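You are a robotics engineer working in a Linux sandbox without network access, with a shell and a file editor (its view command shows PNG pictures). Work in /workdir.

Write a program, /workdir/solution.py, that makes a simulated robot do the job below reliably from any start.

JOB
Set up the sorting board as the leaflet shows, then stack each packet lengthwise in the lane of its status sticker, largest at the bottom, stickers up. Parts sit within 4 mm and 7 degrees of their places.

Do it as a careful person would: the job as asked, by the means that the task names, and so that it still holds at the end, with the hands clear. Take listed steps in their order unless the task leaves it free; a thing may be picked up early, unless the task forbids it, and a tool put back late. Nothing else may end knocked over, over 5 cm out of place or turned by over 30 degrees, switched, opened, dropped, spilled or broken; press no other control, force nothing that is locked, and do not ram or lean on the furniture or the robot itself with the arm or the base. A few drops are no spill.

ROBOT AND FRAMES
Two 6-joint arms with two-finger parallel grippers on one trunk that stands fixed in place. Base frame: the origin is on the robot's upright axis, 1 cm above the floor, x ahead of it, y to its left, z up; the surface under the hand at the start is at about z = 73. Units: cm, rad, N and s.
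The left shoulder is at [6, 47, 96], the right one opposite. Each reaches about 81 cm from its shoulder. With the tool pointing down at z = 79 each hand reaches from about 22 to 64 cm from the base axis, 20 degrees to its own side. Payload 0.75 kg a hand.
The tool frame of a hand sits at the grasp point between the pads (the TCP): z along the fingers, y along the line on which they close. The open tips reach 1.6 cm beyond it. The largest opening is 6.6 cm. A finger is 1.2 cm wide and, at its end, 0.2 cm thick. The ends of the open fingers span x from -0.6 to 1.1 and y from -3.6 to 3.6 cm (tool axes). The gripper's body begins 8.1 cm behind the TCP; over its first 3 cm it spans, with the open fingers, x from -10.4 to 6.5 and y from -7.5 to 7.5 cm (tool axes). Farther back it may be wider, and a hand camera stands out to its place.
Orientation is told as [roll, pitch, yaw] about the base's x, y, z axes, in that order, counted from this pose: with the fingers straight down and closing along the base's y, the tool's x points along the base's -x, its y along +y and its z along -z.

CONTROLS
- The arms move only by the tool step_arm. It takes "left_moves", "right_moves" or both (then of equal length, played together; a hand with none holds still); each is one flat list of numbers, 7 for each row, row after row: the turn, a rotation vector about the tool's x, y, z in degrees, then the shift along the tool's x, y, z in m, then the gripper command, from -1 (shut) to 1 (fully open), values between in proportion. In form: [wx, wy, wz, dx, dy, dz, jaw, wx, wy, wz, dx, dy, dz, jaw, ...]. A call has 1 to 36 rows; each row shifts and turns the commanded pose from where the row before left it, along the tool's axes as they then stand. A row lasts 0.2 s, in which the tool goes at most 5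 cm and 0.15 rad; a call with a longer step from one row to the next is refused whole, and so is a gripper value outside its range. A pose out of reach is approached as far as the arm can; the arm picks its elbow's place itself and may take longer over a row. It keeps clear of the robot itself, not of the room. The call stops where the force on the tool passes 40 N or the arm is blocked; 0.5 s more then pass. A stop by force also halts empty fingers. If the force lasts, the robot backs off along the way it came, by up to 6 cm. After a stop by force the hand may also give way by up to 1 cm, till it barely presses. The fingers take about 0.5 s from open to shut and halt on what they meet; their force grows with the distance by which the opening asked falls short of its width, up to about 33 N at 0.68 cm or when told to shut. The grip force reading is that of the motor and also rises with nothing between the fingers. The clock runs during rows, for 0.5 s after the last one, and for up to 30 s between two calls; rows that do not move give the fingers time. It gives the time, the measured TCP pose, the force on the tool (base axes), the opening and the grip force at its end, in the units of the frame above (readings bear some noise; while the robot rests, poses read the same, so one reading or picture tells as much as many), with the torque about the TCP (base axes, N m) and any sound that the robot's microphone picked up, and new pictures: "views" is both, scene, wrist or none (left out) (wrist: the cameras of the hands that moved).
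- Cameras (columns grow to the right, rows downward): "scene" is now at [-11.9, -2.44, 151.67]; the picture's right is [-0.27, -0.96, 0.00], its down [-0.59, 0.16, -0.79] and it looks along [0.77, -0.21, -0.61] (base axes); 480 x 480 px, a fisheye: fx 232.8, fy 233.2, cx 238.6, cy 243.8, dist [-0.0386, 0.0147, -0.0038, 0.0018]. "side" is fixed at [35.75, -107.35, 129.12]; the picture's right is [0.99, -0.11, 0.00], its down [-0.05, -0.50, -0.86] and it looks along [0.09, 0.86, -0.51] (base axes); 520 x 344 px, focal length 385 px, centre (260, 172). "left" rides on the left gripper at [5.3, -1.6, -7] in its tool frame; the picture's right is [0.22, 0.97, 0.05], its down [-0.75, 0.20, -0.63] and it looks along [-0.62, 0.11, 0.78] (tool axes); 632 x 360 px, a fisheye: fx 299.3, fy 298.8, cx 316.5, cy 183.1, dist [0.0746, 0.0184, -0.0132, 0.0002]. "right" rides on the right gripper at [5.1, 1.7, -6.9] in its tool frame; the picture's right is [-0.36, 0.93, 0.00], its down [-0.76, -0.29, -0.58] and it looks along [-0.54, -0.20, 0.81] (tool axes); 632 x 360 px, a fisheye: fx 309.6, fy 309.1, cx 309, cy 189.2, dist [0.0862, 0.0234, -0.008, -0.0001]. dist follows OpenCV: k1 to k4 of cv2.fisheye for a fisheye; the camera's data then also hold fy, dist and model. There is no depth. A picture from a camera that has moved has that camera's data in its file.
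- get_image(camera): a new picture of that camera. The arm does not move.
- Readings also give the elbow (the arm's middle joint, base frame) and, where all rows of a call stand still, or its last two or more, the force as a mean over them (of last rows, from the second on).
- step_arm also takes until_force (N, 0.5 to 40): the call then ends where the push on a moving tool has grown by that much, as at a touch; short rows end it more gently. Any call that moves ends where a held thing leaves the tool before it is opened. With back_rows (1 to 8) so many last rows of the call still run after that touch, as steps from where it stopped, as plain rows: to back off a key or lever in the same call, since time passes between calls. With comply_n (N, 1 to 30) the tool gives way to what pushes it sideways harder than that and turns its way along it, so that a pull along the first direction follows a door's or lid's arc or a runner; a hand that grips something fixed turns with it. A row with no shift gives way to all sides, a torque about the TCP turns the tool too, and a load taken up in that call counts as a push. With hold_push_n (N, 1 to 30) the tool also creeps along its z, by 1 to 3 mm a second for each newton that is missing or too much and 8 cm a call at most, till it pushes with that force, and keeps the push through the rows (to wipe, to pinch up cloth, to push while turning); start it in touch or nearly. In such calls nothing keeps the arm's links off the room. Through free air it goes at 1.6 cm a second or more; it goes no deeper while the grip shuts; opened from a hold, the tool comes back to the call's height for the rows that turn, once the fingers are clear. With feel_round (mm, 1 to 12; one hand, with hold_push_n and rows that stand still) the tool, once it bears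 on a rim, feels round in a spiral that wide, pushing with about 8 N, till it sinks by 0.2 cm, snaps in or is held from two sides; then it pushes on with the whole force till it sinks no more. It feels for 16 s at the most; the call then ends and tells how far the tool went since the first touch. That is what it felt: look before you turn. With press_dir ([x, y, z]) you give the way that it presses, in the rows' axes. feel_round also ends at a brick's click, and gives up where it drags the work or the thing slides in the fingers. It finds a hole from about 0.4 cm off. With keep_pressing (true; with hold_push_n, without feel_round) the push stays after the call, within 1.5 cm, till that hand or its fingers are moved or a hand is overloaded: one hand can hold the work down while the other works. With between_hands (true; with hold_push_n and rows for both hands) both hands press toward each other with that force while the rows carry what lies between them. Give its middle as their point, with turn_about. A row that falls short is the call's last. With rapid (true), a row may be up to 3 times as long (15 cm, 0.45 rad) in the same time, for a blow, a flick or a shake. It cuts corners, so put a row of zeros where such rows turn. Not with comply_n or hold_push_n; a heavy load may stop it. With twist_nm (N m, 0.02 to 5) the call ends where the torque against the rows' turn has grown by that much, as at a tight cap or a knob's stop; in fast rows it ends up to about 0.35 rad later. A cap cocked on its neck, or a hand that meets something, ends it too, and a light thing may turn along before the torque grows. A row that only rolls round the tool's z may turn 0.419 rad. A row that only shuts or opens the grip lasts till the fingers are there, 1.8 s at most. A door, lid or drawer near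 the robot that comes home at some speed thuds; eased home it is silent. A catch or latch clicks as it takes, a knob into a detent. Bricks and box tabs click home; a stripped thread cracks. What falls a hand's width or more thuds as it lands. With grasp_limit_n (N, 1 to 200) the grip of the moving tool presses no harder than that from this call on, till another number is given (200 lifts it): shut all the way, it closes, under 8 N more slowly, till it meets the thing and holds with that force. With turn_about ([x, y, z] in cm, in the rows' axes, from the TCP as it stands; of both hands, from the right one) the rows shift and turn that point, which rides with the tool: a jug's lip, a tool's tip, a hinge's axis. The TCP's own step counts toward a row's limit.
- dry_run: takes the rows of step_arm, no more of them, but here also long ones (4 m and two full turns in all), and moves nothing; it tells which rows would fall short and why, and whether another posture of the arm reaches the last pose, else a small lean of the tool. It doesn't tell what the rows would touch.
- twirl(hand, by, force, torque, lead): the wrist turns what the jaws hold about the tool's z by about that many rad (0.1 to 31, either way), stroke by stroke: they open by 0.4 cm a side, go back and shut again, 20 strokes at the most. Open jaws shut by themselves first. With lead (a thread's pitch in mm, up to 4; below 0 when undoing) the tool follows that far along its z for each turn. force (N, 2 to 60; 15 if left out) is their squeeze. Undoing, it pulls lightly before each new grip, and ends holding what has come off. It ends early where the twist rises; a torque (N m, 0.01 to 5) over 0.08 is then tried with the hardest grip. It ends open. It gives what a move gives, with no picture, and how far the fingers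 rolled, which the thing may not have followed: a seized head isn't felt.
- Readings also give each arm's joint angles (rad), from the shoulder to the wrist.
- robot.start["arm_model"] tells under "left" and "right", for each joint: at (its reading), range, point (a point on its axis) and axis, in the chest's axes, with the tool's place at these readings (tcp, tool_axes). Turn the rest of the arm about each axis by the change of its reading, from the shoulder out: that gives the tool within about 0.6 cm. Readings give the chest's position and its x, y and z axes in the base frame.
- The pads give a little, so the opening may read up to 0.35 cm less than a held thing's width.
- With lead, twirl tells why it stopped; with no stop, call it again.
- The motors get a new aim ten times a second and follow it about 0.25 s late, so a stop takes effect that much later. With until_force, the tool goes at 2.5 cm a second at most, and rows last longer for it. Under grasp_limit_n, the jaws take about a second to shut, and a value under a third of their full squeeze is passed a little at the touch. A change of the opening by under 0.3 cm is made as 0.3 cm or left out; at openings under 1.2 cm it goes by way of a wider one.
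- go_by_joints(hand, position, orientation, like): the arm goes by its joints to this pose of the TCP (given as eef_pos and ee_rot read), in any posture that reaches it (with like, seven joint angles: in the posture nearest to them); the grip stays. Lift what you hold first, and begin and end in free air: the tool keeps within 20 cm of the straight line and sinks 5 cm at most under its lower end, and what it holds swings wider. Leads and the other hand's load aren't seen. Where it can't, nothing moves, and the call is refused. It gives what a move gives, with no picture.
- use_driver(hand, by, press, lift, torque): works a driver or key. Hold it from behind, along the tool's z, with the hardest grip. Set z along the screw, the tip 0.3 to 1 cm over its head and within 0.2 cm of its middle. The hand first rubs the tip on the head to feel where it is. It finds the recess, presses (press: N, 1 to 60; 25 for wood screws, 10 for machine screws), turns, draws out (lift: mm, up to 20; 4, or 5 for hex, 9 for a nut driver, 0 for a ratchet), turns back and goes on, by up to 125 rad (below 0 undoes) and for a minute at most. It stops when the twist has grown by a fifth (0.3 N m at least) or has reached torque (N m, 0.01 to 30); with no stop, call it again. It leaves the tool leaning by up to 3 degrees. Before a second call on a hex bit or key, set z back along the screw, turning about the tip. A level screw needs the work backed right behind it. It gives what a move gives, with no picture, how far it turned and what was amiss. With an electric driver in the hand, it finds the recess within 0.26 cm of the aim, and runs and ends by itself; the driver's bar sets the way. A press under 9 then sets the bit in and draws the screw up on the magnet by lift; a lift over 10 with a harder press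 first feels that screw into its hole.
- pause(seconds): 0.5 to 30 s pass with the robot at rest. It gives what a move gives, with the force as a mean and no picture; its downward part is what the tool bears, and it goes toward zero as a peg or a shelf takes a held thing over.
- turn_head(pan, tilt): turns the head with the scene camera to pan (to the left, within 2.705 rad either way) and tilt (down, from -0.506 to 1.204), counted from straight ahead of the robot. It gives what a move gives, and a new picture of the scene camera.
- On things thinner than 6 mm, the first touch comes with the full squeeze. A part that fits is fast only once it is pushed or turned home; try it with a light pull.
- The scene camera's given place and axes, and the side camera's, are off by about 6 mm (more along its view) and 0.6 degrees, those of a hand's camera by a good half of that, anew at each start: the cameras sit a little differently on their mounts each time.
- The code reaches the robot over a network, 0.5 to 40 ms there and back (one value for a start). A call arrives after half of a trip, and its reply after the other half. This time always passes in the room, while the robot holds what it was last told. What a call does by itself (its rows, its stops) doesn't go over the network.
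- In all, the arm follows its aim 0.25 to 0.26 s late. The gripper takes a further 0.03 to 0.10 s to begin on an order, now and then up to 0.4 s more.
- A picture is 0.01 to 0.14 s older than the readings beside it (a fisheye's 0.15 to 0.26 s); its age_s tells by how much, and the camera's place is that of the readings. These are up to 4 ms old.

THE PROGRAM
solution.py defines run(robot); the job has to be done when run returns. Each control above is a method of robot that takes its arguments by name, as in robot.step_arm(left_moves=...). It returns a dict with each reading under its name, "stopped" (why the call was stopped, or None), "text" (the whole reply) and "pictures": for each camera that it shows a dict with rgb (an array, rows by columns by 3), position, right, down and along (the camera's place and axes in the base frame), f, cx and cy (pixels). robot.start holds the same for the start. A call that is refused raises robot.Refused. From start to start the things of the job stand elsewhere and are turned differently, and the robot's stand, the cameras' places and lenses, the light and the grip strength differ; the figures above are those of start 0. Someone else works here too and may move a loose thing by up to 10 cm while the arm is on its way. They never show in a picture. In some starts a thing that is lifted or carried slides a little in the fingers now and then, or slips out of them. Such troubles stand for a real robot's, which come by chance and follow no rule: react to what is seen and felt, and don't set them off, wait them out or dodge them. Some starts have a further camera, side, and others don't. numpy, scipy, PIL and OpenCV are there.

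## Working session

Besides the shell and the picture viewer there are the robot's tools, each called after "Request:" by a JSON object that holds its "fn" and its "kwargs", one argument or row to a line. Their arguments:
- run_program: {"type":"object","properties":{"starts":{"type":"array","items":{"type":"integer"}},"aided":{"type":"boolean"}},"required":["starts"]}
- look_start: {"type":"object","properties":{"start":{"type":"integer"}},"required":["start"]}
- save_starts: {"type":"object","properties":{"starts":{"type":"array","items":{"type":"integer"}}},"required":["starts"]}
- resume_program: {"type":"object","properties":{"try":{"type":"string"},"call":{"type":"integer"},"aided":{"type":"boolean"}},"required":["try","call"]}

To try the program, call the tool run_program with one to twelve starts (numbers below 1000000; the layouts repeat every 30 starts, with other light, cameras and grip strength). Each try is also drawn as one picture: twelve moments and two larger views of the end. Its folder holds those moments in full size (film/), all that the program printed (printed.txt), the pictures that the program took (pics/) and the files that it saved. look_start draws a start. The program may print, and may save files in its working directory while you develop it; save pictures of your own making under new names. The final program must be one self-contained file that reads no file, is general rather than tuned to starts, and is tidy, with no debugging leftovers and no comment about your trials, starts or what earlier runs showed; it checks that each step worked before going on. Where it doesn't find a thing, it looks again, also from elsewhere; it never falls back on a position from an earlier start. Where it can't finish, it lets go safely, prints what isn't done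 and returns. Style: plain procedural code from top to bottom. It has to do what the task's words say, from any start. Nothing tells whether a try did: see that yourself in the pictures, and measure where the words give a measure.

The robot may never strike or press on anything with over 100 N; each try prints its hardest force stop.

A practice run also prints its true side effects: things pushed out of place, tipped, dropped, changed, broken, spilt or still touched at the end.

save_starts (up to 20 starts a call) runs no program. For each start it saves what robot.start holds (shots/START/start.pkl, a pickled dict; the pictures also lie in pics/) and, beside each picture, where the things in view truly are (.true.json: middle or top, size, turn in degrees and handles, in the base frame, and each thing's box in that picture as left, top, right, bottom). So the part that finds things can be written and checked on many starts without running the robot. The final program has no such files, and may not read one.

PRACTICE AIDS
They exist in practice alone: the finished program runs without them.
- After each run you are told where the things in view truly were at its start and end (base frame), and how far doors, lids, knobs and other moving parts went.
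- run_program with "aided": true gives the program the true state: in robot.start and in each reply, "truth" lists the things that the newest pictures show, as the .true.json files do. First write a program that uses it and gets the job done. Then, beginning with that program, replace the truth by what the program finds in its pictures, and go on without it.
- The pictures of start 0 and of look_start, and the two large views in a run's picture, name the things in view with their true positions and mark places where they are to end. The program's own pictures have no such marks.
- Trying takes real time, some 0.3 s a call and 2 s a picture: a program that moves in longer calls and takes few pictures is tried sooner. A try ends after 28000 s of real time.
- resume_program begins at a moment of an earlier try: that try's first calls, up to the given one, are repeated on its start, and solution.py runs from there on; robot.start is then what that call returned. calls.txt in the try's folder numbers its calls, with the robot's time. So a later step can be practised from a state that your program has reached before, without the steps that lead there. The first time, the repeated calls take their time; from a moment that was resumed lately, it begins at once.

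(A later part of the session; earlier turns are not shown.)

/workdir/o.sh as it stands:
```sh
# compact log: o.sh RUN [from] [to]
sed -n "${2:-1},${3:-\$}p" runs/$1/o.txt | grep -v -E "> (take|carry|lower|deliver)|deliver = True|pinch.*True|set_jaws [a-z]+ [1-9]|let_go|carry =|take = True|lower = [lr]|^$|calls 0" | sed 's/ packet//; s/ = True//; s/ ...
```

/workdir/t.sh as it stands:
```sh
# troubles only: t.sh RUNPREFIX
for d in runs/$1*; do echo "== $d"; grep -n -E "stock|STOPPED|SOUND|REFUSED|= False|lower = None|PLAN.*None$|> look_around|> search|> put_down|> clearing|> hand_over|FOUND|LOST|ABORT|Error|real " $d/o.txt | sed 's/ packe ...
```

Request:
{"fn": "run_program", "kwargs": {
  "starts": [59,88,69,75,60,98]
}}

```text
start 59: the program ran to its end; ended at 1486 s after 649 calls; force stops 0; side effects: none; picture: runs/025_start59/film.png
truly, at the start (base frame, cm): short lane divider middle [32.3, -10.3, 76.6], turned -13.0 degrees; short lane divider middle [40.9, -26.6, 76.6], turned 17.0 degrees; short lane divider middle [40.4, -3.9, 76.6], turned 0.0 degrees; short lane divider middle [35.9, -31.2, 76.6], turned 27.0 degrees; yellow lane sign middle [60.4, 15.1, 77.4], turned -86.0 degrees; blue lane sign middle [66.5, -56.1, 77.4], turned -86.0 degrees; green lane sign middle [64.9, -46.1, 77.4], turned 94.0 degrees; red lane sign middle [59.7, 24.7, 77.4], turned 94.0 degrees; large done packet middle [34.5, 29.3, 76.3], turned -72.0 degrees; large problem packet middle [46.4, 21.5, 76.5], turned 69.0 degrees; large in process packet middle [40.4, -42.9, 76.4], turned 100.0 degrees; large pending packet middle [44.7, -63.5, 76.2], turned 85.0 degrees; medium pending packet middle [32.7, 17.9, 75.8], turned 96.0 degrees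; medium problem packet middle [37.4, 8.3, 76.1], turned 103.0 degrees; medium done packet middle [57.4, -42.0, 75.9], turned -95.0 degrees; small in process packet middle [48.5, 29.6, 75.7], turned -71.0 degrees
truly, at the end (base frame, cm): short lane divider middle [53.9, -16.2, 77.3], turned -86.0 degrees; short lane divider middle [54.6, -25.6, 77.3], turned -86.0 degrees; short lane divider middle [53.2, -6.8, 77.3], turned -86.0 degrees; short lane divider middle [55.2, -34.9, 77.3], turned -86.0 degrees; yellow lane sign middle [43.6, -2.7, 77.7], turned -85.0 degrees; blue lane sign middle [44.3, -12.1, 77.7], turned 94.0 degrees; green lane sign middle [44.9, -21.5, 77.7], turned -86.0 degrees; red lane sign middle [45.7, -30.8, 77.7], turned 94.0 degrees; large done packet middle [54.3, -20.8, 77.1], turned -86.0 degrees; large problem packet middle [54.8, -30.1, 77.3], turned -86.0 degrees; large in process packet middle [53.5, -11.6, 77.2], turned -86.0 degrees; large pending packet middle [52.9, -2.2, 77.0], turned -86.0 degrees; medium pending packet middle [52.9, -2.1, 80.6], turned -86.0 degrees; medium problem packet middle [55.0, -30.2, 81.4], turned -86.0 degrees; medium done packet middle [54.2, -20.8, 80.8], turned -86.0 degrees; small in process packet middle [53.5, -11.5, 80.7], turned -86.0 degrees

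start 88: the program ran to its end; ended at 1503 s after 684 calls; force stops 0; side effects: none; picture: runs/025_start88/film.png
truly, at the start (base frame, cm): short lane divider middle [39.3, 6.4, 76.0], turned -10.0 degrees; short lane divider middle [34.4, -13.6, 76.0], turned -5.0 degrees; short lane divider middle [45.0, 6.7, 76.0], turned -1.0 degrees; short lane divider middle [41.9, -13.5, 76.0], turned 7.0 degrees; yellow lane sign middle [69.1, 24.6, 76.9], turned -96.0 degrees; blue lane sign middle [71.3, 34.4, 76.9], turned -97.0 degrees; green lane sign middle [61.9, -45.9, 76.9], turned -97.0 degrees; red lane sign middle [62.0, -36.4, 76.9], turned -98.0 degrees; large done packet middle [57.3, 31.9, 75.8], turned 142.0 degrees; large problem packet middle [40.2, -27.0, 75.9], turned -92.0 degrees; large in process packet middle [46.1, 41.1, 75.9], turned 58.0 degrees; large pending packet middle [34.5, -45.0, 75.7], turned -99.0 degrees; medium pending packet middle [42.6, 20.2, 75.3], turned -97.0 degrees; medium problem packet middle [43.6, 29.7, 75.6], turned -106.0 degrees; medium done packet middle [33.4, -35.1, 75.4], turned -86.0 degrees; small in process packet middle [65.5, 43.0, 75.1], turned -80.0 degrees
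truly, at the end (base frame, cm): short lane divider middle [57.9, -4.8, 76.8], turned -97.0 degrees; short lane divider middle [55.6, -23.8, 76.8], turned -97.0 degrees; short lane divider middle [59.0, 4.9, 76.8], turned 83.0 degrees; short lane divider middle [56.8, -14.3, 76.8], turned -97.0 degrees; yellow lane sign middle [50.2, 10.8, 77.2], turned -97.0 degrees; blue lane sign middle [49.1, 1.1, 77.2], turned -96.0 degrees; green lane sign middle [47.9, -8.3, 77.2], turned -97.0 degrees; red lane sign middle [46.8, -17.9, 77.2], turned -97.0 degrees; large done packet middle [57.2, -9.5, 76.5], turned -97.0 degrees; large problem packet middle [56.4, -19.0, 76.7], turned -97.0 degrees; large in process packet middle [58.6, 0.1, 76.6], turned -97.0 degrees; large pending packet middle [59.7, 9.7, 76.4], turned -97.0 degrees; medium pending packet middle [59.6, 9.6, 80.1], turned -97.0 degrees; medium problem packet middle [56.3, -19.0, 81.0], turned -97.0 degrees; medium done packet middle [57.2, -9.4, 80.4], turned -97.0 degrees; small in process packet middle [58.3, 0.1, 80.3], turned -97.0 degrees

start 69: the program ran to its end; ended at 1705 s after 744 calls; force stops 0; side effects: none; picture: runs/025_start69/film.png
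truly, at the start (base frame, cm): short lane divider middle [30.0, 9.7, 76.8], turned 3.0 degrees; short lane divider middle [34.0, -10.9, 76.8], turned 5.0 degrees; short lane divider middle [37.0, 10.2, 76.8], turned 0.0 degrees; short lane divider middle [40.7, -9.9, 76.8], turned 20.0 degrees; yellow lane sign middle [61.6, 31.2, 77.7], turned -87.0 degrees; blue lane sign middle [62.1, 41.9, 77.7], turned 90.0 degrees; green lane sign middle [65.8, -39.7, 77.7], turned 93.0 degrees; red lane sign middle [66.2, -28.8, 77.7], turned -85.0 degrees; large done packet middle [33.3, 44.7, 76.4], turned -88.0 degrees; large problem packet middle [38.4, 24.8, 76.7], turned -83.0 degrees; large in process packet middle [40.6, -35.9, 76.6], turned 90.0 degrees; large pending packet middle [38.8, -46.1, 76.3], turned -85.0 degrees; medium pending packet middle [56.4, -38.6, 75.9], turned 41.0 degrees; medium problem packet middle [36.9, 34.2, 76.2], turned 72.0 degrees; medium done packet middle [38.4, -26.9, 76.0], turned -66.0 degrees; small in process packet middle [53.0, -26.4, 75.7], turned 86.0 degrees
truly, at the end (base frame, cm): short lane divider middle [54.9, 0.5, 77.6], turned -87.0 degrees; short lane divider middle [55.9, -20.2, 77.6], turned -87.0 degrees; short lane divider middle [54.2, 10.9, 77.6], turned 93.0 degrees; short lane divider middle [55.5, -9.8, 77.6], turned -87.0 degrees; yellow lane sign middle [43.6, 15.4, 78.0], turned -87.0 degrees; blue lane sign middle [44.2, 5.1, 78.0], turned 94.0 degrees; green lane sign middle [44.8, -5.3, 78.0], turned 93.0 degrees; red lane sign middle [45.4, -15.6, 78.0], turned -87.0 degrees; large done packet middle [55.0, -4.7, 77.3], turned -87.0 degrees; large problem packet middle [55.8, -14.9, 77.5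], turned -87.0 degrees; large in process packet middle [54.4, 5.7, 77.4], turned -87.0 degrees; large pending packet middle [53.9, 15.9, 77.2], turned -86.0 degrees; medium pending packet middle [53.9, 16.0, 81.1], turned -86.0 degrees; medium problem packet middle [55.8, -15.0, 82.0], turned -87.0 degrees; medium done packet middle [55.2, -4.6, 81.4], turned -87.0 degrees; small in process packet middle [54.4, 5.6, 81.3], turned -87.0 degrees

start 75: the program ran to its end; ended at 1403 s after 625 calls; force stops 0; side effects: none; picture: runs/025_start75/film.png
truly, at the start (base frame, cm): short lane divider middle [29.4, -12.2, 76.8], turned 23.0 degrees; short lane divider middle [29.5, -32.1, 76.8], turned 10.0 degrees; short lane divider middle [36.8, -13.0, 76.8], turned 17.0 degrees; short lane divider middle [36.4, -33.6, 76.8], turned 20.0 degrees; yellow lane sign middle [56.1, 17.7, 77.6], turned 95.0 degrees; blue lane sign middle [63.7, -60.5, 77.6], turned -85.0 degrees; green lane sign middle [63.2, -50.7, 77.6], turned 93.0 degrees; red lane sign middle [57.8, 9.5, 77.6], turned -86.0 degrees; large done packet middle [38.3, 23.1, 76.5], turned -3.0 degrees; large problem packet middle [35.5, 6.0, 76.7], turned -51.0 degrees; large in process packet middle [38.7, -46.4, 76.6], turned 102.0 degrees; large pending packet middle [37.3, -66.4, 76.4], turned -131.0 degrees; medium pending packet middle [50.2, 3.0, 76.0], turned -86.0 degrees; medium problem packet middle [47.2, 12.4, 76.3], turned -55.0 degrees; medium done packet middle [38.4, -54.1, 76.1], turned -81.0 degrees; small in process packet middle [69.5, 19.1, 75.8], turned -94.0 degrees
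truly, at the end (base frame, cm): short lane divider middle [50.5, -12.4, 77.5], turned -86.0 degrees; short lane divider middle [51.8, -31.2, 77.5], turned 94.0 degrees; short lane divider middle [51.3, -21.7, 77.5], turned -86.0 degrees; short lane divider middle [52.6, -40.6, 77.5], turned 94.0 degrees; yellow lane sign middle [40.9, -8.2, 77.9], turned 94.0 degrees; blue lane sign middle [41.5, -17.7, 77.9], turned 94.0 degrees; green lane sign middle [42.2, -27.1, 77.9], turned -86.0 degrees; red lane sign middle [42.9, -36.6, 77.9], turned -86.0 degrees; large done packet middle [51.4, -26.5, 77.2], turned -86.0 degrees; large problem packet middle [52.2, -36.0, 77.4], turned -86.0 degrees; large in process packet middle [51.0, -17.0, 77.3], turned -86.0 degrees; large pending packet middle [50.1, -7.6, 77.2], turned -86.0 degrees; medium pending packet middle [50.3, -7.5, 80.7], turned -86.0 degrees; medium problem packet middle [52.2, -35.9, 81.6], turned -86.0 degrees; medium done packet middle [51.5, -26.5, 81.0], turned -86.0 degrees; small in process packet middle [51.0, -17.1, 80.9], turned -86.0 degrees

start 60: the program ran to its end; ended at 1205 s after 463 calls; force stops 0; side effects: lane divider on the floor; picture: runs/025_start60/film.png
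truly, at the start (base frame, cm): short lane divider middle [32.6, -4.5, 75.5], turned -7.0 degrees; short lane divider middle [36.2, -27.5, 75.5], turned 16.0 degrees; short lane divider middle [38.8, -6.0, 75.5], turned -8.0 degrees; short lane divider middle [43.0, -26.8, 75.5], turned -5.0 degrees; yellow lane sign middle [69.6, -42.0, 76.4], turned 96.0 degrees; blue lane sign middle [68.9, -52.7, 76.4], turned -82.0 degrees; green lane sign middle [61.5, 28.3, 76.4], turned -83.0 degrees; red lane sign middle [62.3, 19.8, 76.4], turned 98.0 degrees; large done packet middle [34.1, 30.4, 75.2], turned -82.0 degrees; large problem packet middle [37.6, 10.5, 75.4], turned -107.0 degrees; large in process packet middle [34.6, 23.1, 75.3], turned -80.0 degrees; large pending packet middle [42.5, -60.9, 75.1], turned -111.0 degrees; medium pending packet middle [52.6, 25.1, 74.7], turned 109.0 degrees; medium problem packet middle [41.6, -51.5, 75.0], turned -89.0 degrees; medium done packet middle [41.9, -42.0, 74.8], turned 77.0 degrees; small in process packet middle [58.6, -41.6, 74.5], turned -137.0 degrees
truly, at the end (base frame, cm): short lane divider middle [55.3, -3.2, 76.3], turned -83.0 degrees; short lane divider middle [18.1, -22.6, 4.9], turned 39.0 degrees; short lane divider middle [56.5, -12.9, 76.3], turned -83.0 degrees; short lane divider middle [57.6, -22.7, 76.3], turned -83.0 degrees; yellow lane sign middle [69.6, -42.0, 76.4], turned 96.0 degrees; blue lane sign middle [68.9, -52.7, 76.4], turned -82.0 degrees; green lane sign middle [61.5, 28.3, 76.4], turned -83.0 degrees; red lane sign middle [62.3, 19.8, 76.4], turned 98.0 degrees; large done packet middle [34.1, 30.4, 75.2], turned -82.0 degrees; large problem packet middle [37.6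, 10.5, 75.4], turned -107.0 degrees; large in process packet middle [34.6, 23.1, 75.3], turned -80.0 degrees; large pending packet middle [42.5, -60.9, 75.1], turned -111.0 degrees; medium pending packet middle [52.6, 25.1, 74.7], turned 109.0 degrees; medium problem packet middle [41.6, -51.5, 75.0], turned -89.0 degrees; medium done packet middle [41.9, -42.0, 74.8], turned 77.0 degrees; small in process packet middle [58.6, -41.6, 74.5], turned -137.0 degrees
Not done: large yellow packet is not in its place
Not done: large blue packet is not in its place
Not done: large green packet is not in its place
Not done: large red packet is not in its place
Not done: medium yellow packet is not in its place
Not done: medium green packet is not in its place
Not done: medium red packet is not in its place
Not done: small yellow packet is not in its place
Not done: small blue packet is not in its place
Not done: small green packet is not in its place
Not done: small red packet is not in its place
Not done: yellow sign is not in its place
Not done: blue sign is not in its place
Not done: green sign is not in its place
Not done: red sign is not in its place
Not done: divider 3 is not in its place

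start 98: the program ran to its end; ended at 1695 s after 768 calls; force stops 0; side effects: none; picture: runs/025_start98/film.png
truly, at the start (base frame, cm): short lane divider middle [36.9, -4.0, 75.7], turned -168.0 degrees; short lane divider middle [41.9, -22.8, 75.7], turned -3.0 degrees; short lane divider middle [44.5, -3.7, 75.7], turned -1.0 degrees; short lane divider middle [49.3, -22.8, 75.7], turned -4.0 degrees; yellow lane sign middle [72.8, -40.8, 76.6], turned -89.0 degrees; blue lane sign middle [69.5, 19.4, 76.6], turned 92.0 degrees; green lane sign middle [67.3, 30.4, 76.6], turned -85.0 degrees; red lane sign middle [74.0, -51.5, 76.6], turned 97.0 degrees; large done packet middle [39.6, 32.0, 75.4], turned -107.0 degrees; large problem packet middle [41.7, 10.9, 75.6], turned -87.0 degrees; large in process packet middle [41.5, 20.3, 75.5], turned -82.0 degrees; large pending packet middle [49.5, -56.7, 75.3], turned -101.0 degrees; medium pending packet middle [50.7, -38.8, 74.9], turned 57.0 degrees; medium problem packet middle [59.5, 14.1, 75.2], turned 99.0 degrees; medium done packet middle [51.4, -49.6, 75.0], turned -102.0 degrees; small in process packet middle [59.3, 34.3, 74.6], turned -95.0 degrees
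truly, at the end (base frame, cm): short lane divider middle [62.6, -11.0, 76.5], turned 95.0 degrees; short lane divider middle [64.3, -31.9, 76.5], turned -85.0 degrees; short lane divider middle [61.6, -0.7, 76.5], turned -85.0 degrees; short lane divider middle [63.3, -21.5, 76.5], turned -85.0 degrees; yellow lane sign middle [50.8, 3.6, 76.9], turned -85.0 degrees; blue lane sign middle [51.7, -6.9, 76.9], turned 95.0 degrees; green lane sign middle [52.7, -17.3, 76.9], turned -85.0 degrees; red lane sign middle [53.7, -27.7, 76.9], turned -85.0 degrees; large done packet middle [62.9, -16.4, 76.2], turned -85.0 degrees; large problem packet middle [63.8, -26.6, 76.4], turned -85.0 degrees; large in process packet middle [61.8, -5.9, 76.3], turned -85.0 degrees; large pending packet middle [61.1, 4.5, 76.1], turned -85.0 degrees; medium pending packet middle [60.9, 4.6, 80.1], turned -85.0 degrees; medium problem packet middle [63.9, -26.6, 81.0], turned -84.0 degrees; medium done packet middle [62.9, -16.2, 80.4], turned -84.0 degrees; small in process packet middle [61.9, -5.9, 80.3], turned -84.0 degrees
```

```bash
cd /workdir; grep -q 025_start59 truth.txt || cat >> truth.txt <<'E'
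025_start59 53.9 -16.2 54.6 -25.6 53.2 -6.8 55.2 -34.9 43.6 -2.7 44.3 -12.1 44.9 -21.5 45.7 -30.8 54.3 -20.8 54.8 -30.1 53.5 -11.6 52.9 -2.2 52.9 -2.1 55.0 -30.2 54.2 -20.8 53.5 -11.5
025_start88 57.9 -4.8 55.6 -23.8 59.0 4.9 56.8 -14.3 50.2 10.8 49.1 1.1 47.9 -8.3 46.8 -17.9 57.2 -9.5 56.4 -19.0 58.6 0.1 59.7 9.7 59.6 9.6 56.3 -19.0 57.2 -9.4 58.3 0.1
025_start69 54.9 0.5 55.9 -20.2 54.2 10.9 55.5 -9.8 43.6 15.4 44.2 5.1 44.8 -5.3 45.4 -15.6 55.0 -4.7 55.8 -14.9 54.4 5.7 53.9 15.9 53.9 16.0 55.8 -15.0 55.2 -4.6 54.4 5.6
025_start75 50.5 -12.4 51.8 -31.2 51.3 -21.7 52.6 -40.6 40.9 -8.2 41.5 -17.7 42.2 -27.1 42.9 -36.6 51.4 -26.5 52.2 -36.0 51.0 -17.0 50.1 -7.6 50.3 -7.5 52.2 -35.9 51.5 -26.5 51.0 -17.1
025_start98 62.6 -11.0 64.3 -31.9 61.6 -0.7 63.3 -21.5 50.8 3.6 51.7 -6.9 52.7 -17.3 53.7 -27.7 62.9 -16.4 63.8 -26.6 61.8 -5.9 61.1 4.5 60.9 4.6 63.9 -26.6 62.9 -16.2 61.9 -5.9
E
python3 m76.py 025; sh t.sh 025 | grep -v "confirm.*False"; sh o.sh 025_start60 | grep -n -A32 "PLAN divider 3" | head -70
```

```text
025_start59 k 0.941 0.8,0.5 -0.8,1.4 -0.7,-1.3 -0.0,-1.2 0.0,-0.2 1.1,0.3 -0.2,0.5 -0.6,-0.3 div [-0.3  0.1  0.4 -0.2] max 1.6
025_start88 k 0.963 -1.5,-0.2 1.9,0.8 0.9,0.5 0.4,0.9 -0.5,-0.2 0.9,0.7 -1.6,0.8 -2.0,0.2 div [-0.8 -0.2  0.2 -0.4] max 2.1
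025_start69 k 1.037 -0.3,-0.4 1.7,1.0 -0.2,0.1 0.8,-1.4 0.8,-0.4 1.6,0.0 1.7,0.5 -0.3,-0.9 div [ 0.8  1.7  1.7 -0.4] max 1.9
025_start75 k 0.946 -1.2,-0.2 0.1,-1.0 1.5,0.3 -0.9,0.1 1.2,1.0 0.1,0.0 -0.2,-0.3 1.4,-0.7 div [-0.3  1.1 -0.6  0.8] max 1.6
025_start98 k 1.046 -0.9,-1.0 -1.4,1.1 -2.1,-0.0 0.6,-0.4 -1.3,0.8 -0.4,1.0 -0.7,1.0 -1.1,-0.1 div [ 0.8  1.1 -1.7 -1.4] max 2.1
true, own, diff: mean [-0.04  0.09  0.27 -0.05  0.31 -0.13] sd [1.08 0.72 1.19 0.9  0.55 0.67]
== runs/025_start59
1 #103 stock True k 0.942 [ 54.11 -16.16 74.95] 4.2 
1013:END 1486.3 #649 real 1943 cpu 121 MB 380
ly:1/1.4 lb:1/1.4 lg:2/1.6 lr:2/1.4 my:1/1.1 mg:1/0.6 mr:1/1.7 sy:2/1.5 sb:2/0.5 sg:1/1.3 sr:1/1.0 ys:1/1.4 bs:1/1.2 gs:1/0.9 rs:2/0.8 d1:1/0.6 d2:1/0.9 d3:1/0.6 d4:1/1.3 
== runs/025_start60
1 #100 stock True k 0.979 [ 56.05 -13.1 73.87] 6.5 
19 #110 STOPPED row 5 (right hand): the held thing left the tool
20 #110 SOUND heard: thud, thud
22 #111 deliver = False 
26 #113 > search divider 3
27 #113 > look_around [ 35.8 -27.6 87.9]
52 #124 LOST divider 3
92 #149 FOUND divider 3 [32.03 -4.29 79.55] up [ 0.99 -0.05 0.09]
100 #152 take = False 
101 #152 > look_around [34.4 -4.6 79.8]
115 #179 take = False 
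116 #179 > look_around [34.4 -4.6 79.5]
130 #204 take = False 
131 #204 > look_around [34.3 -4.6 79.6]
166 #223 LOST divider 3
168 #223 > search divider 3
169 #223 > look_around [31.9 -4.4 79.3]
176 #244 FOUND divider 3 [31.95 -4.4 78.94] up [ 0.98 -0.02 0.18]
185 #249 take = False 
186 #249 > look_around [34.3 -4.7 79.4]
200 #274 take = False 
201 #274 > look_around [34.4 -4.8 79.5]
219 #305 take = False 
220 #305 > look_around [34.7 -4.7 79.7]
241 #336 pinch left divider 3 l[l22 tip[ 0.5 -3.2 0.1] r0 c1.4] = False 
243 #337 take = False 
244 #337 > look_around [34.2 -4.9 79.5]
279 #356 FOUND divider 3 [ 29.39 -31.79 72.86] up [-0.01 0. 1. ]
287 #359 take = False 
288 #359 > look_around [ 29.4 -31.8 75.3]
323 #371 LOST divider 3
458:END 1205.2 #463 real 1614 cpu 152 MB 377
d1:1/1.5 d2:1/0.9 d4:1/1.2 
== runs/025_start69
1 #102 stock True k 1.036 [53.97 0.87 74.95] 3.6 
219 #233 glide left 0.35 True = False calls 1 mm [ 1.5 -1.7 4.7] deg 0.8 F [2. 1. 9.]
220 #233 lower = None 
222 #234 deliver = False 
1187:END 1705.3 #744 real 2161 cpu 145 MB 379
ly:2/2.6 lb:2/0.8 lg:2/1.3 lr:2/2.7 my:2/2.2 mg:1/2.8 mr:2/1.1 sy:1/2.1 sb:2/0.5 sg:2/0.6 sr:2/2.5 ys:1/0.4 bs:1/0.4 gs:1/0.9 rs:1/1.3 d1:1/2.0 d2:1/0.6 d3:1/0.8 d4:1/1.6 
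== runs/025_start75
1 #102 stock True k 0.946 [ 51.39 -21.66 75.09] 3.9 
975:END 1403.4 #625 real 1825 cpu 120 MB 378
ly:1/2.0 lb:1/1.0 lg:2/1.3 lr:1/1.2 my:1/1.8 mg:1/1.4 mr:1/1.6 sy:2/2.6 sb:2/1.4 sg:1/1.3 sr:1/1.0 ys:1/1.1 bs:1/1.3 gs:1/0.7 rs:2/0.7 d1:1/1.3 d2:1/1.1 d3:1/1.4 d4:1/1.2 
== runs/025_start88
1 #100 stock True k 0.963 [58.03 -4.17 74.39] -6.0 
1053:END 1503.1 #684 real 1961 cpu 128 MB 378
ly:2/0.9 lb:1/0.8 lg:2/1.1 lr:1/2.0 my:1/1.4 mg:1/2.0 mr:2/1.9 sy:2/0.8 sb:1/2.4 sg:3/0.8 sr:1/1.6 ys:1/0.5 bs:1/0.7 gs:1/0.6 rs:1/0.3 d1:1/0.6 d2:1/0.5 d3:1/2.6 d4:1/2.5 
== runs/025_start98
1 #100 stock True k 1.046 [62.99 -9.96 73.93] 6.6 
360 #329 > clearing_move yellow sign
915 #605 take = False 
916 #605 > look_around [ 67.2 -40.5 74.8]
951 #617 FOUND small red [ 56.86 -40.61 73.2 ] up [-0. 0. 1.]
1273:END 1694.9 #768 real 2154 cpu 157 MB 396
ly:2/1.4 lb:2/1.7 lg:2/1.1 lr:2/1.5 my:2/1.0 mg:1/1.7 mr:2/1.2 sy:1/2.0 sb:2/2.1 sg:2/1.7 sr:3/2.3 ys:1/1.1 bs:1/1.5 gs:2/1.9 rs:1/0.7 d1:1/1.9 d2:1/0.7 d3:1/2.5 d4:1/1.3 
2:100 PLAN divider 3 move(r[l-7 tip[0. 0. 2.9] r0 c0.1] -> r[l-7 tip[0. 0. 2.9] r0 c0.2] at [58.3 -32.6 73.9] yaw 97 last True c0.3)
3-103 fit0 divider 3 v1 sup 0.71 paint 0.85 n 232 mm [-0.5 -0.2 -0.3] deg [-0.1 0.2 0. ]
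4-103 confirm divider 3 seat mm [-218.6 75.1 -8.2] deg 80.7
5-104 glide right True mm [-1.6 -1.5 -2.1] deg 0.5 F [0. 1. 3.]
6-105 settle right [0.2 0.2 0.3] mm [-0.3 -0.4 0.3] deg 0.2 F [-1. -2. -6.]
7-106 fit1 divider 3 v1 sup 0.62 paint 0.85 n 221 mm [0.4 -0.2 0.3] deg [0.1 -0.3 -0. ]
8-106 confirm divider 3 seat mm [-218.4 74.8 -7.9] deg 80.7
9-107 glide right True mm [-0.4 1. 0.5] deg 0.3 F [3. 0. 3.]
10-108 set_jaws right 0 open 0.21 N 22.3
11-109 glide right 1.20 True mm [-0.7 -1.1 -0.8] deg 0.5 F [-1. -0. -6.]
12-110 STOPPED stopped in row 5 (right hand): the held thing left the tool; the commanded pose is now the measured one
13-110 SOUND heard: thud, thud
14-111 glide right 1.20 True mm [2.5 0.6 5.4] deg 1.0 F [0. -1. -6.]
15-111 deliver = False 
16-112 set_jaws right 0 open 0.00 N 17.3
17-113 glide right 1.20 True mm [1.8 0.3 4.4] deg 0.8 F [-0. -1. -5.]
18-113 > search divider 3
19-113 > look_around [35.8 -27.6 87.9]
20-124 fit2 divider 4 v5 sup 0.68 paint 0.85 n 1630 mm [0. -0.4 -0.4] deg [0. -0.2 0.2]
21-124 confirm divider 4 seat mm [-149.9 -23.9 -8.3] deg 78.8
22-124 fit3 divider 3 v5 sup 0.29 paint 0.85 n 1012 mm [-7.2 3.2 -1.6] deg [-0. -0. 6.4]
23-124 LOST divider 3
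24-124 look_around = None 
25-149 fit25 red sign v12 sup 0.81 paint 0.94 n 739 mm [0.8 -0.2 -0.6] deg [0. -0. -0.4]
26-149 confirm red sign seat mm [193.3 465.3 -3.1] deg 0.9
27-149 fit26 green sign v12 sup 0.73 paint 0.96 n 689 mm [0.2 0.2 0.2] deg [0.2 0.4 0.1]
28-149 confirm green sign seat mm [194. 452.7 -3.4] deg 1.2
29-149 fit27 large red v12 sup 0.66 paint 0.99 n 1886 mm [0.3 0.2 0.1] deg [0.6 0. 0.3]
30-149 confirm large red seat mm [-159.9 401.9 -7.2] deg 23.7
31-149 fit28 large green v12 sup 0.69 paint 1.00 n 1742 mm [0.6 -0.2 -0.5] deg [0.1 0.3 0.1]
32-149 confirm large green seat mm [-171.9 505.2 -7.3] deg 1.5
33-149 fit29 large blue v12 sup 0.68 paint 0.99 n 1884 mm [0.8 -0. 1. ] deg [0.2 0.1 0.1]
34-149 confirm large blue seat mm [-175.6 334.5 -7.1] deg 3.2
--
44:149 PLAN divider 3 move(l[l-0 tip[0.3 -3.2 0.1] r0 c0.9] -> r[l-7 tip[0. 1.9 2.9] r0 c0.2] at [29.1 -5.3 101.7] yaw 131 last False c5.5)
45-151 fit55 divider 3 v1 sup 0.24 paint 0.85 n 287 mm [-3.3 0.9 -1.6] deg [-0.1 0.7 0.7]
46-151 confirm divider 3 = False seat mm [-204.4 304.9 34.1] deg 110.6
47-152 glide left 1.20 True mm [-2.9 -1.4 1.4] deg 0.5 F [0. 3. -6.]
48-152 take = False 
49-152 > look_around [34.4 -4.6 79.8]
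50-173 fit56 divider 3 v10 sup 0.30 paint 0.85 n 1888 mm [-0.6 -0.1 -2.9] deg [-0.5 -1.2 0.5]
51-173 confirm divider 3 seat mm [-205.1 305.1 31.8] deg 110.0
52-173 fit57 divider 2 v10 sup 0.71 paint 0.85 n 1317 mm [-0.3 0. -1. ] deg [0. 0.2 -0.1]
53-173 confirm divider 2 seat mm [-226.3 13.9 -8.8] deg 76.7
54-173 fit58 divider 1 v10 sup 0.73 paint 0.85 n 2041 mm [-0.1 0. -0.5] deg [-0. 0.2 -0. ]
55-173 confirm divider 1 seat mm [-166.6 89. -8.4] deg 75.0
56-173 look_around = None 
57:173 PLAN divider 3 move(l[l-0 tip[0.3 -1.6 0.1] r0 c0.8] -> r[l-15 tip[0. 3.8 2.9] r0 c0.4] at [31.5 -4.9 106.8] yaw 143 last False c5.6)
58-178 fit59 divider 3 v1 sup 0.27 paint 0.85 n 264 mm [0.4 -0.8 -0.1] deg [-0.1 -1. -0.3]
59-178 confirm divider 3 = False seat mm [-205.1 305.1 31.8] deg 110.0
60-179 glide left 1.20 True mm [-1.3 -0.2 2.5] deg 0.4 F [-0. 3. -6.]
61-179 take = False 
62-179 > look_around [34.4 -4.6 79.5]
63-198 fit60 divider 3 v9 sup 0.30 paint 0.85 n 1845 mm [-0.3 -0.6 0.1] deg [-0.8 -1.4 -0.1]
64-198 confirm divider 3 seat mm [-205.6 304.5 32.5] deg 108.7
65-198 fit61 divider 1 v9 sup 0.72 paint 0.85 n 1946 mm [0. -0.1 -0.1] deg [-0. 0.1 -0. ]
66-198 confirm divider 1 seat mm [-166.6 88.9 -8.5] deg 75.0
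67-198 fit62 divider 2 v9 sup paint 0.85 n 1306 mm [0.1 -0.1 0.1] deg [-0.1 -0.1 -0.1]
68-198 confirm divider 2 seat mm [-226.3 13.8 -8.6] deg 76.7
69-198 look_around = None 
70:198 PLAN divider 3 move(l[l7 tip[0.4 0. 0.1] r0 c0.8] -> r[l-15 tip[0. 3.8 2.9] r0 c0.4] at [33.6 6. 109. ] yaw 105 last False c5.7)
71-203 fit63 divider 3 v1 sup 0.26 paint 0.85 n 217 mm [1.8 -3.3 -0.1] deg [-0.1 -0.2 -0.9]
72-203 confirm divider 3 = False seat mm [-205.6 304.5 32.5] deg 108.7
73-204 glide left 1.20 True mm [-0.3 0.1 0.3] deg 0.3 F [0. 2. -6.]
74-204 take = False 
75-204 > look_around [34.3 -4.6 79.6]
76-223 fit64 divider 3 v9 sup 0.29 paint 0.85 n 1868 mm [0.7 -0.9 -1.3] deg [-0.5 -0.1 -0.2]
77-223 confirm divider 3 = False seat mm [-205.6 304.5 32.5] deg 108.7
78-223 fit65 divider 3 v9 sup 0.33 paint 0.85 n 1817 mm [4.3 -1.4 2. ] deg [-0.5 7.5 -0.8]
79-223 confirm divider 3 0.33 = False seat mm [-205.6 304.5 32.5] deg 108.7
```

```bash
cd /workdir && ls && wc -l src/* && cat build.sh
```

```text
a.txt
b.txt
bak
bm.py
boards.pkl
build.sh
cons.pkl
dbg0.py
dbg1.py
dbg2.py
dbg3.py
dbg4.py
dbg5.py
dbg6.py
dbg7.py
dbg8.py
dev.py
devx.py
digits.pkl
e1.py
ed.py
fits.pkl
follow.pkl
hue.pkl
inhand.pkl
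jaws.pkl
labels.pkl
lib.py
m1.py
m10.py
m11.py
m12.py
m13.py
m14.py
m15.py
m16.py
m17.py
m18.py
m19.py
m2.py
m20.py
m21.py
m22.py
m23.py
m24.py
m25.py
m26.py
m27.py
m28.py
m29.py
m3.py
m30.py
m31.py
m32.py
m33.py
m34.py
m35.py
m36.py
m37.py
m38.py
m4.py
m40.py
m41.py
m42.py
m43.py
m44.py
m45.py
m46.py
m47.py
m48.py
m49.py
m5.py
m50.py
m51.py
m52.py
m53.py
m54.py
m55.py
m56.py
m57.py
m58.py
m59.py
m6.py
m60.py
m61.py
m62.py
m63.py
m64.py
m65.py
m7.py
m70.py
m71.py
m72.py
m73.pkl
m73.py
m74.py
m75.py
m76.py
m77.py
m78.py
m79.py
m8.py
m80.py
m81.py
m82.py
m83.py
m84.py
m85.py
m86.py
m87.py
m88.py
m89.py
m9.py
m90.py
m91.py
m92.py
m93.py
m94.py
m95.py
m96.py
m97.py
masks.pkl
o.sh
o.txt
par.pkl
pics
pk.pkl
placed.pkl
prof.pkl
pv.py
runs
sd.pkl
shots
show.py
show2.py
sight_018_start68.pkl
sight_018_start73.pkl
sight_021_start40.pkl
sight_021_start41.pkl
sight_021_start42.pkl
sight_021_start44.pkl
solution.py
src
start0
t.sh
tag.npy
tags.pkl
tops.pkl
truth.txt
up.py
v
world2.pkl
world4.pkl
world6.pkl
world8.pkl
   159 src/10_geometry.py
   138 src/20_edges.py
    62 src/25_models.py
    99 src/27_parts.py
   108 src/30_arm.py
   220 src/40_motion.py
   234 src/50_calibrate.py
   202 src/60_find.py
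    51 src/62_leaflet.py
    84 src/64_stock.py
   119 src/66_watch.py
   103 src/70_plan.py
   151 src/72_moves.py
   259 src/80_handle.py
   141 src/90_run.py
    34 src/kin0.py
  2164 total
cd /workdir; cat src/[0-9]*.py $1 > solution.py; python3 -c "import solution"
```

```bash
cd /workdir && cat src/66_watch* src/90_run*
```

```text
# ---------------------------------------------------------------- keeping track of the parts

GOOD_FIT, SURE_FIT = 0.25, 0.33
LYING_STILL, DISTURBED = np.diag([0.2, 0.2, 0.06, 0.005, 0.005, 0.03]), np.diag([0.6, 0.6, 0.5, 0.08, 0.08, 0.1])


def make_way(world, arm):
    park(world, partner(world, arm))


def go_to_see(world, arm, part, T):
    """Brings a free hand's camera to where it measures the part in this pose best. Tells whether it could."""
    other = partner(world, arm)
    boxes = screens(world, part, T) + placed(gripper_boxes(other, opening(world, other)), tool(world, other), 1)

    def worth(place):
        view = imagined_view(arm, place)
        _, points, _, normal, _ = edges_in_view(view, part["edges"][::2], T, world["scale"], part["opaque"], boxes)
        motion = np.einsum("nmk,nk->nm", flow(view, points, T[:3, 3], np.diag([0.1] * 3 + [0.02] * 3 + [0])), normal)
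        broadside = abs(unit(view["T"][:3, 3] - T[:3, 3]) @ T[:3, 0])
        return np.linalg.slogdet(motion.T @ motion + np.eye(7))[1] + 20 * min(broadside, 0.6)

    poses = viewpoints(world, arm, T[None, :3, 3], (18, 42), 100, 55)
    lowered = placed(arm_boxes(world, other), pose(-HOVER * Z), 1)
    poses, arm["jaw"] = poses[clearances(gripper_pieces(arm, WIDE), poses, lowered) > 3.5], WIDE
    for place in sorted(poses, key=worth, reverse=True)[:8]:
        if route(world, arm, place)[1]:
            return travel(world, arm, place)
    return False


def confirm(world, views, part, modes=LYING_STILL, least=GOOD_FIT, any_way=False):
    """Measures a part about the pose where it is thought to be. Tells whether it is there."""
    fit = (fit_any_way if any_way else fit_part)(world, views, part, part["T"], modes)
    if fit["score"] > least:
        part["T"] = fit["T"]
    return fit["score"] > least


def lying_on(world, part, T):
    """The other parts that are in or over the room which a part takes in this pose, the highest first."""
    points = np.concatenate([corners(box) for box in placed(part["boxes"], T, world["scale"])])
    core = apply(T, (CORNERS * np.maximum(part["size"] - 0.8, 0.1) + part["size"] * Z / 2) * world["scale"])
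    rooms = np.array([core + height * Z for height in (0.4, 2.5, 5, 7.5)])
    others = [other for other in world["parts"] if other is not part and other["T"] is not None
              and middle_of(world, other)[2] > points[:, 2].min()
              and gaps(rooms, placed(other["boxes"], other["T"], world["scale"])).min() < 0]
    return sorted(others, key=lambda other: -middle_of(world, other)[2])


def review(world, views, part):
    """Measures a part again in views that must show it. It is lost if they don't, unless it bears another."""
    covered = any(middle_of(world, other)[2] > middle_of(world, part)[2] + 2
                  for other in lying_on(world, part, part["T"]))
    if not (confirm(world, views, part) or covered or confirm(world, views, part, DISTURBED, SURE_FIT)):
        part.update(T=None, lost_at=part["T"][:3, 3], missed_in=part["T"])


def find_anywhere(world, views, evidence, part):
    """The pose of a part that stands on the table or lies in any way, or None."""
    fits = [(fit["rank"] - 0.4 * least, fit["T"]) for fit, least in
            ((find_part(world, views, evidence, part), GOOD_FIT),
             (find_part(world, views, evidence, part, True), SURE_FIT)) if fit and fit["score"] > least]
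    return max(fits, key=lambda fit: fit[0], default=(0, None))[1]


def find_lost(world, views, low, high):
    """Looks for the lost parts in a region, the highest first, since it may only have hidden the others."""
    lost = [part for part in world["parts"] if part["T"] is None]
    if not lost:
        return
    evidence = gather_evidence(views, (*low[:2], table_height(world)), (*high[:2], table_height(world) + 15))
    for part in sorted(lost, key=lambda part: -np.inf if part["missed_in"] is None else -part["missed_in"][2, 3]):
        if part["missed_in"] is not None:
            part["T"] = part["missed_in"]
            review(world, views, part)
        if part["T"] is None:
            part["T"] = find_anywhere(world, views, evidence, part)


def align_on_board(world, view):
    """Corrects the camera's pose by the board, if the view shows enough of it."""
    fit = fit_board_in_view(world, view, 0.1, 0.005, kit_boxes(world)[len(BOARD_BOXES):])
    if fit["support"] > 0.55 and fit["count"] > 120:
        view["T"] = world["board"] @ inverse(fit["T"]) @ view["T"]
    return view


def look_over(world, spots, most):
    """Surveys spots with the hand on their side, checks the parts among them and looks for the lost ones."""
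    views, world["surveyed"] = [], False
    for hand, arm in world["arms"].items():
        own = spots[:, 1] * SIDE[hand] > -4
        if own.mean() > 0.3:
            make_way(world, arm)
            arm["jaw"] = WIDE
            views += survey(world, arm, spots[own | (own.mean() > 0.7)], 4, most)
    views, world["surveyed"] = [align_on_board(world, view) for view in views], True
    known = [part for part in world["parts"] if part["T"] is not None]
    for part in sorted(known, key=lambda part: -middle_of(world, part)[2]):
        if np.linalg.norm((spots - middle_of(world, part))[:, :2], axis=1).min() < 2.5:
            review(world, views, part)
    find_lost(world, views, spots.min(0) - 7, spots.max(0) + 7)


def look_around(world, place):
    steps = range(-12, 13, 3)
    look_over(world, np.array([(place[0] + x, place[1] + y, table_height(world) + 3) for x in steps for y in steps]), 6)


def search(world, part):
    """Looks for a lost part near where it was, then over the whole table."""
    if part["lost_at"] is not None:
        look_around(world, part["lost_at"])
    for side in (1, -1):
        if part["T"] is None:
            look_over(world, table_spots(world)[table_spots(world)[:, 1] * side > -3], 12)


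# ---------------------------------------------------------------- the job

MOST_TRIES, EASY_COST, RISKY_COST = 9, 2.0, 5.5


def make_move(world, part, move):
    part["tries"] += 1
    if take(world, part, move["take"]):
        carry(world, world["arms"][move["take"]["hand"]], move)
        part["accepted"] = is_near_seat(world, part, 0.19 + 0.025 * part["tries"])
    else:
        world["failures"].append(move["take"]["tool"])
        look_around(world, middle_of(world, part))


def in_the_way(world, part):
    """The parts that lie on this one or in its seat."""
    above = [other for other in lying_on(world, part, part["T"])
             if middle_of(world, other)[2] > middle_of(world, part)[2] and other["kind"] == "packet"]
    return above + [other for other in lying_on(world, part, world["board"] @ part["seat"])
                    if not is_seated(world, other)]


def move_aside(world, part, blocked):
    """A move that takes a part well away from another one."""
    return plan_move(world, part, False, [(pose(middle_of(world, blocked), blocked["T"][:3, :3]), blocked["size"] + 7)])


def risk_of(move):
    return move["take"]["cost"] if move else np.inf


def clearing_move(world, part):
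    """A part to take away so that this one can be taken with less risk, and the move for that."""
    blockers = in_the_way(world, part)
    if blockers:
        return blockers[0], move_aside(world, blockers[0], part)
    others = [other for other in world["parts"] if other is not part and other["T"] is not None]
    others.sort(key=lambda other: np.linalg.norm(middle_of(world, other) - middle_of(world, part)))
    risk = risk_of(plan_move(world, part))
    for other in others[:5] if risk > RISKY_COST else []:
        T, other["T"] = other["T"], None
        helps, other["T"] = risk_of(plan_move(world, part)) < risk - EASY_COST, T
        other = (in_the_way(world, other) + [other])[0]
        move = helps and move_aside(world, other, part)
        if move:
            return other, move
    return part, None


def dig_out(world, part):
    """Takes away what hinders a part, and moves the part before that comes back. Tells whether anything was moved."""
    steps = []
    while part["T"] is not None:
        other, move = clearing_move(world, part)
        if not move or other["tries"] >= MOST_TRIES:
            move = steps and not in_the_way(world, part) and plan_move(world, part, min(steps) >= part["step"])
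            if move:
                make_move(world, part, move)
            break
        make_move(world, other, move)
        steps.append(other["step"])
    return bool(steps)


def next_move(world, waiting):
    """The part to move next, and its move.

    A sign that needs an empty pocket on its way goes first. Otherwise it is the first part that is easy
    to take, else the easiest.
    """
    options = []
    for part in waiting:
        move = not in_the_way(world, part) and plan_move(world, part)
        if not move:
            continue
        if part["kind"] == "sign" and not part["tries"]:
            if not move["last"] and move["cost"] < DETOUR_COST:
                return part, move
        elif risk_of(move) < EASY_COST:
            return part, move
        options.append((part, move))
    return min(options, key=lambda option: option[1]["cost"], default=(None, None))


def work(world):
    """Seats the parts step by step, and looks for any that is lost. Tells whether all are seated."""
    while True:
        waiting = [part for part in world["parts"] if not is_seated(world, part)]
        if not waiting:
            return True
        lost = [part for part in waiting if part["T"] is None and part["tries"] < MOST_TRIES]
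        if lost:
            search(world, lost[0])
            lost[0]["tries"] += 3 * (lost[0]["T"] is None)
            continue
        step = min(part["step"] for part in waiting)
        waiting = [part for part in waiting if part["step"] == step and part["tries"] < MOST_TRIES]
        waiting.sort(key=lambda part: (not part["tries"], -abs((world["board"] @ part["seat"])[1, 3])))
        part, move = next_move(world, waiting)
        if risk_of(move) > RISKY_COST and any(dig_out(world, part) for part in waiting):
            continue
        if not move:
            return False
        make_move(world, part, move)


def inspect(world):
    """Looks the whole board over. Tells whether all parts are seated."""
    look_over(world, apply(world["board"], [(x, y, 5) for x in range(-12, 10, 3) for y in range(-21, 22, 3)]), 6)
    return all(is_seated(world, part) for part in world["parts"])


def do_job(world):
    if take_stock(world):
        for _ in range(3):
            if not work(world) or inspect(world):
                break


def clear_hands(world):
    for arm in sorted(world["arms"].values(), key=lambda arm: arm["held"] is not None):
        if arm["held"]:
            put_down(world, arm)
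        park(world, arm)


def run(robot):
    world = make_world(robot)
    for stage in (do_job, clear_hands):
        try:
            stage(world)
        except robot.Refused as refusal:
            print("The robot refused a move:", refusal)
            for arm in world["arms"].values():
                arm["aim_known"] = False
    for part in world["parts"]:
        if part["seat"] is None or not is_near_seat(world, part, 0.4, 7 * DEG):
            print("Not done:", part["name"], "is not in its place")
```

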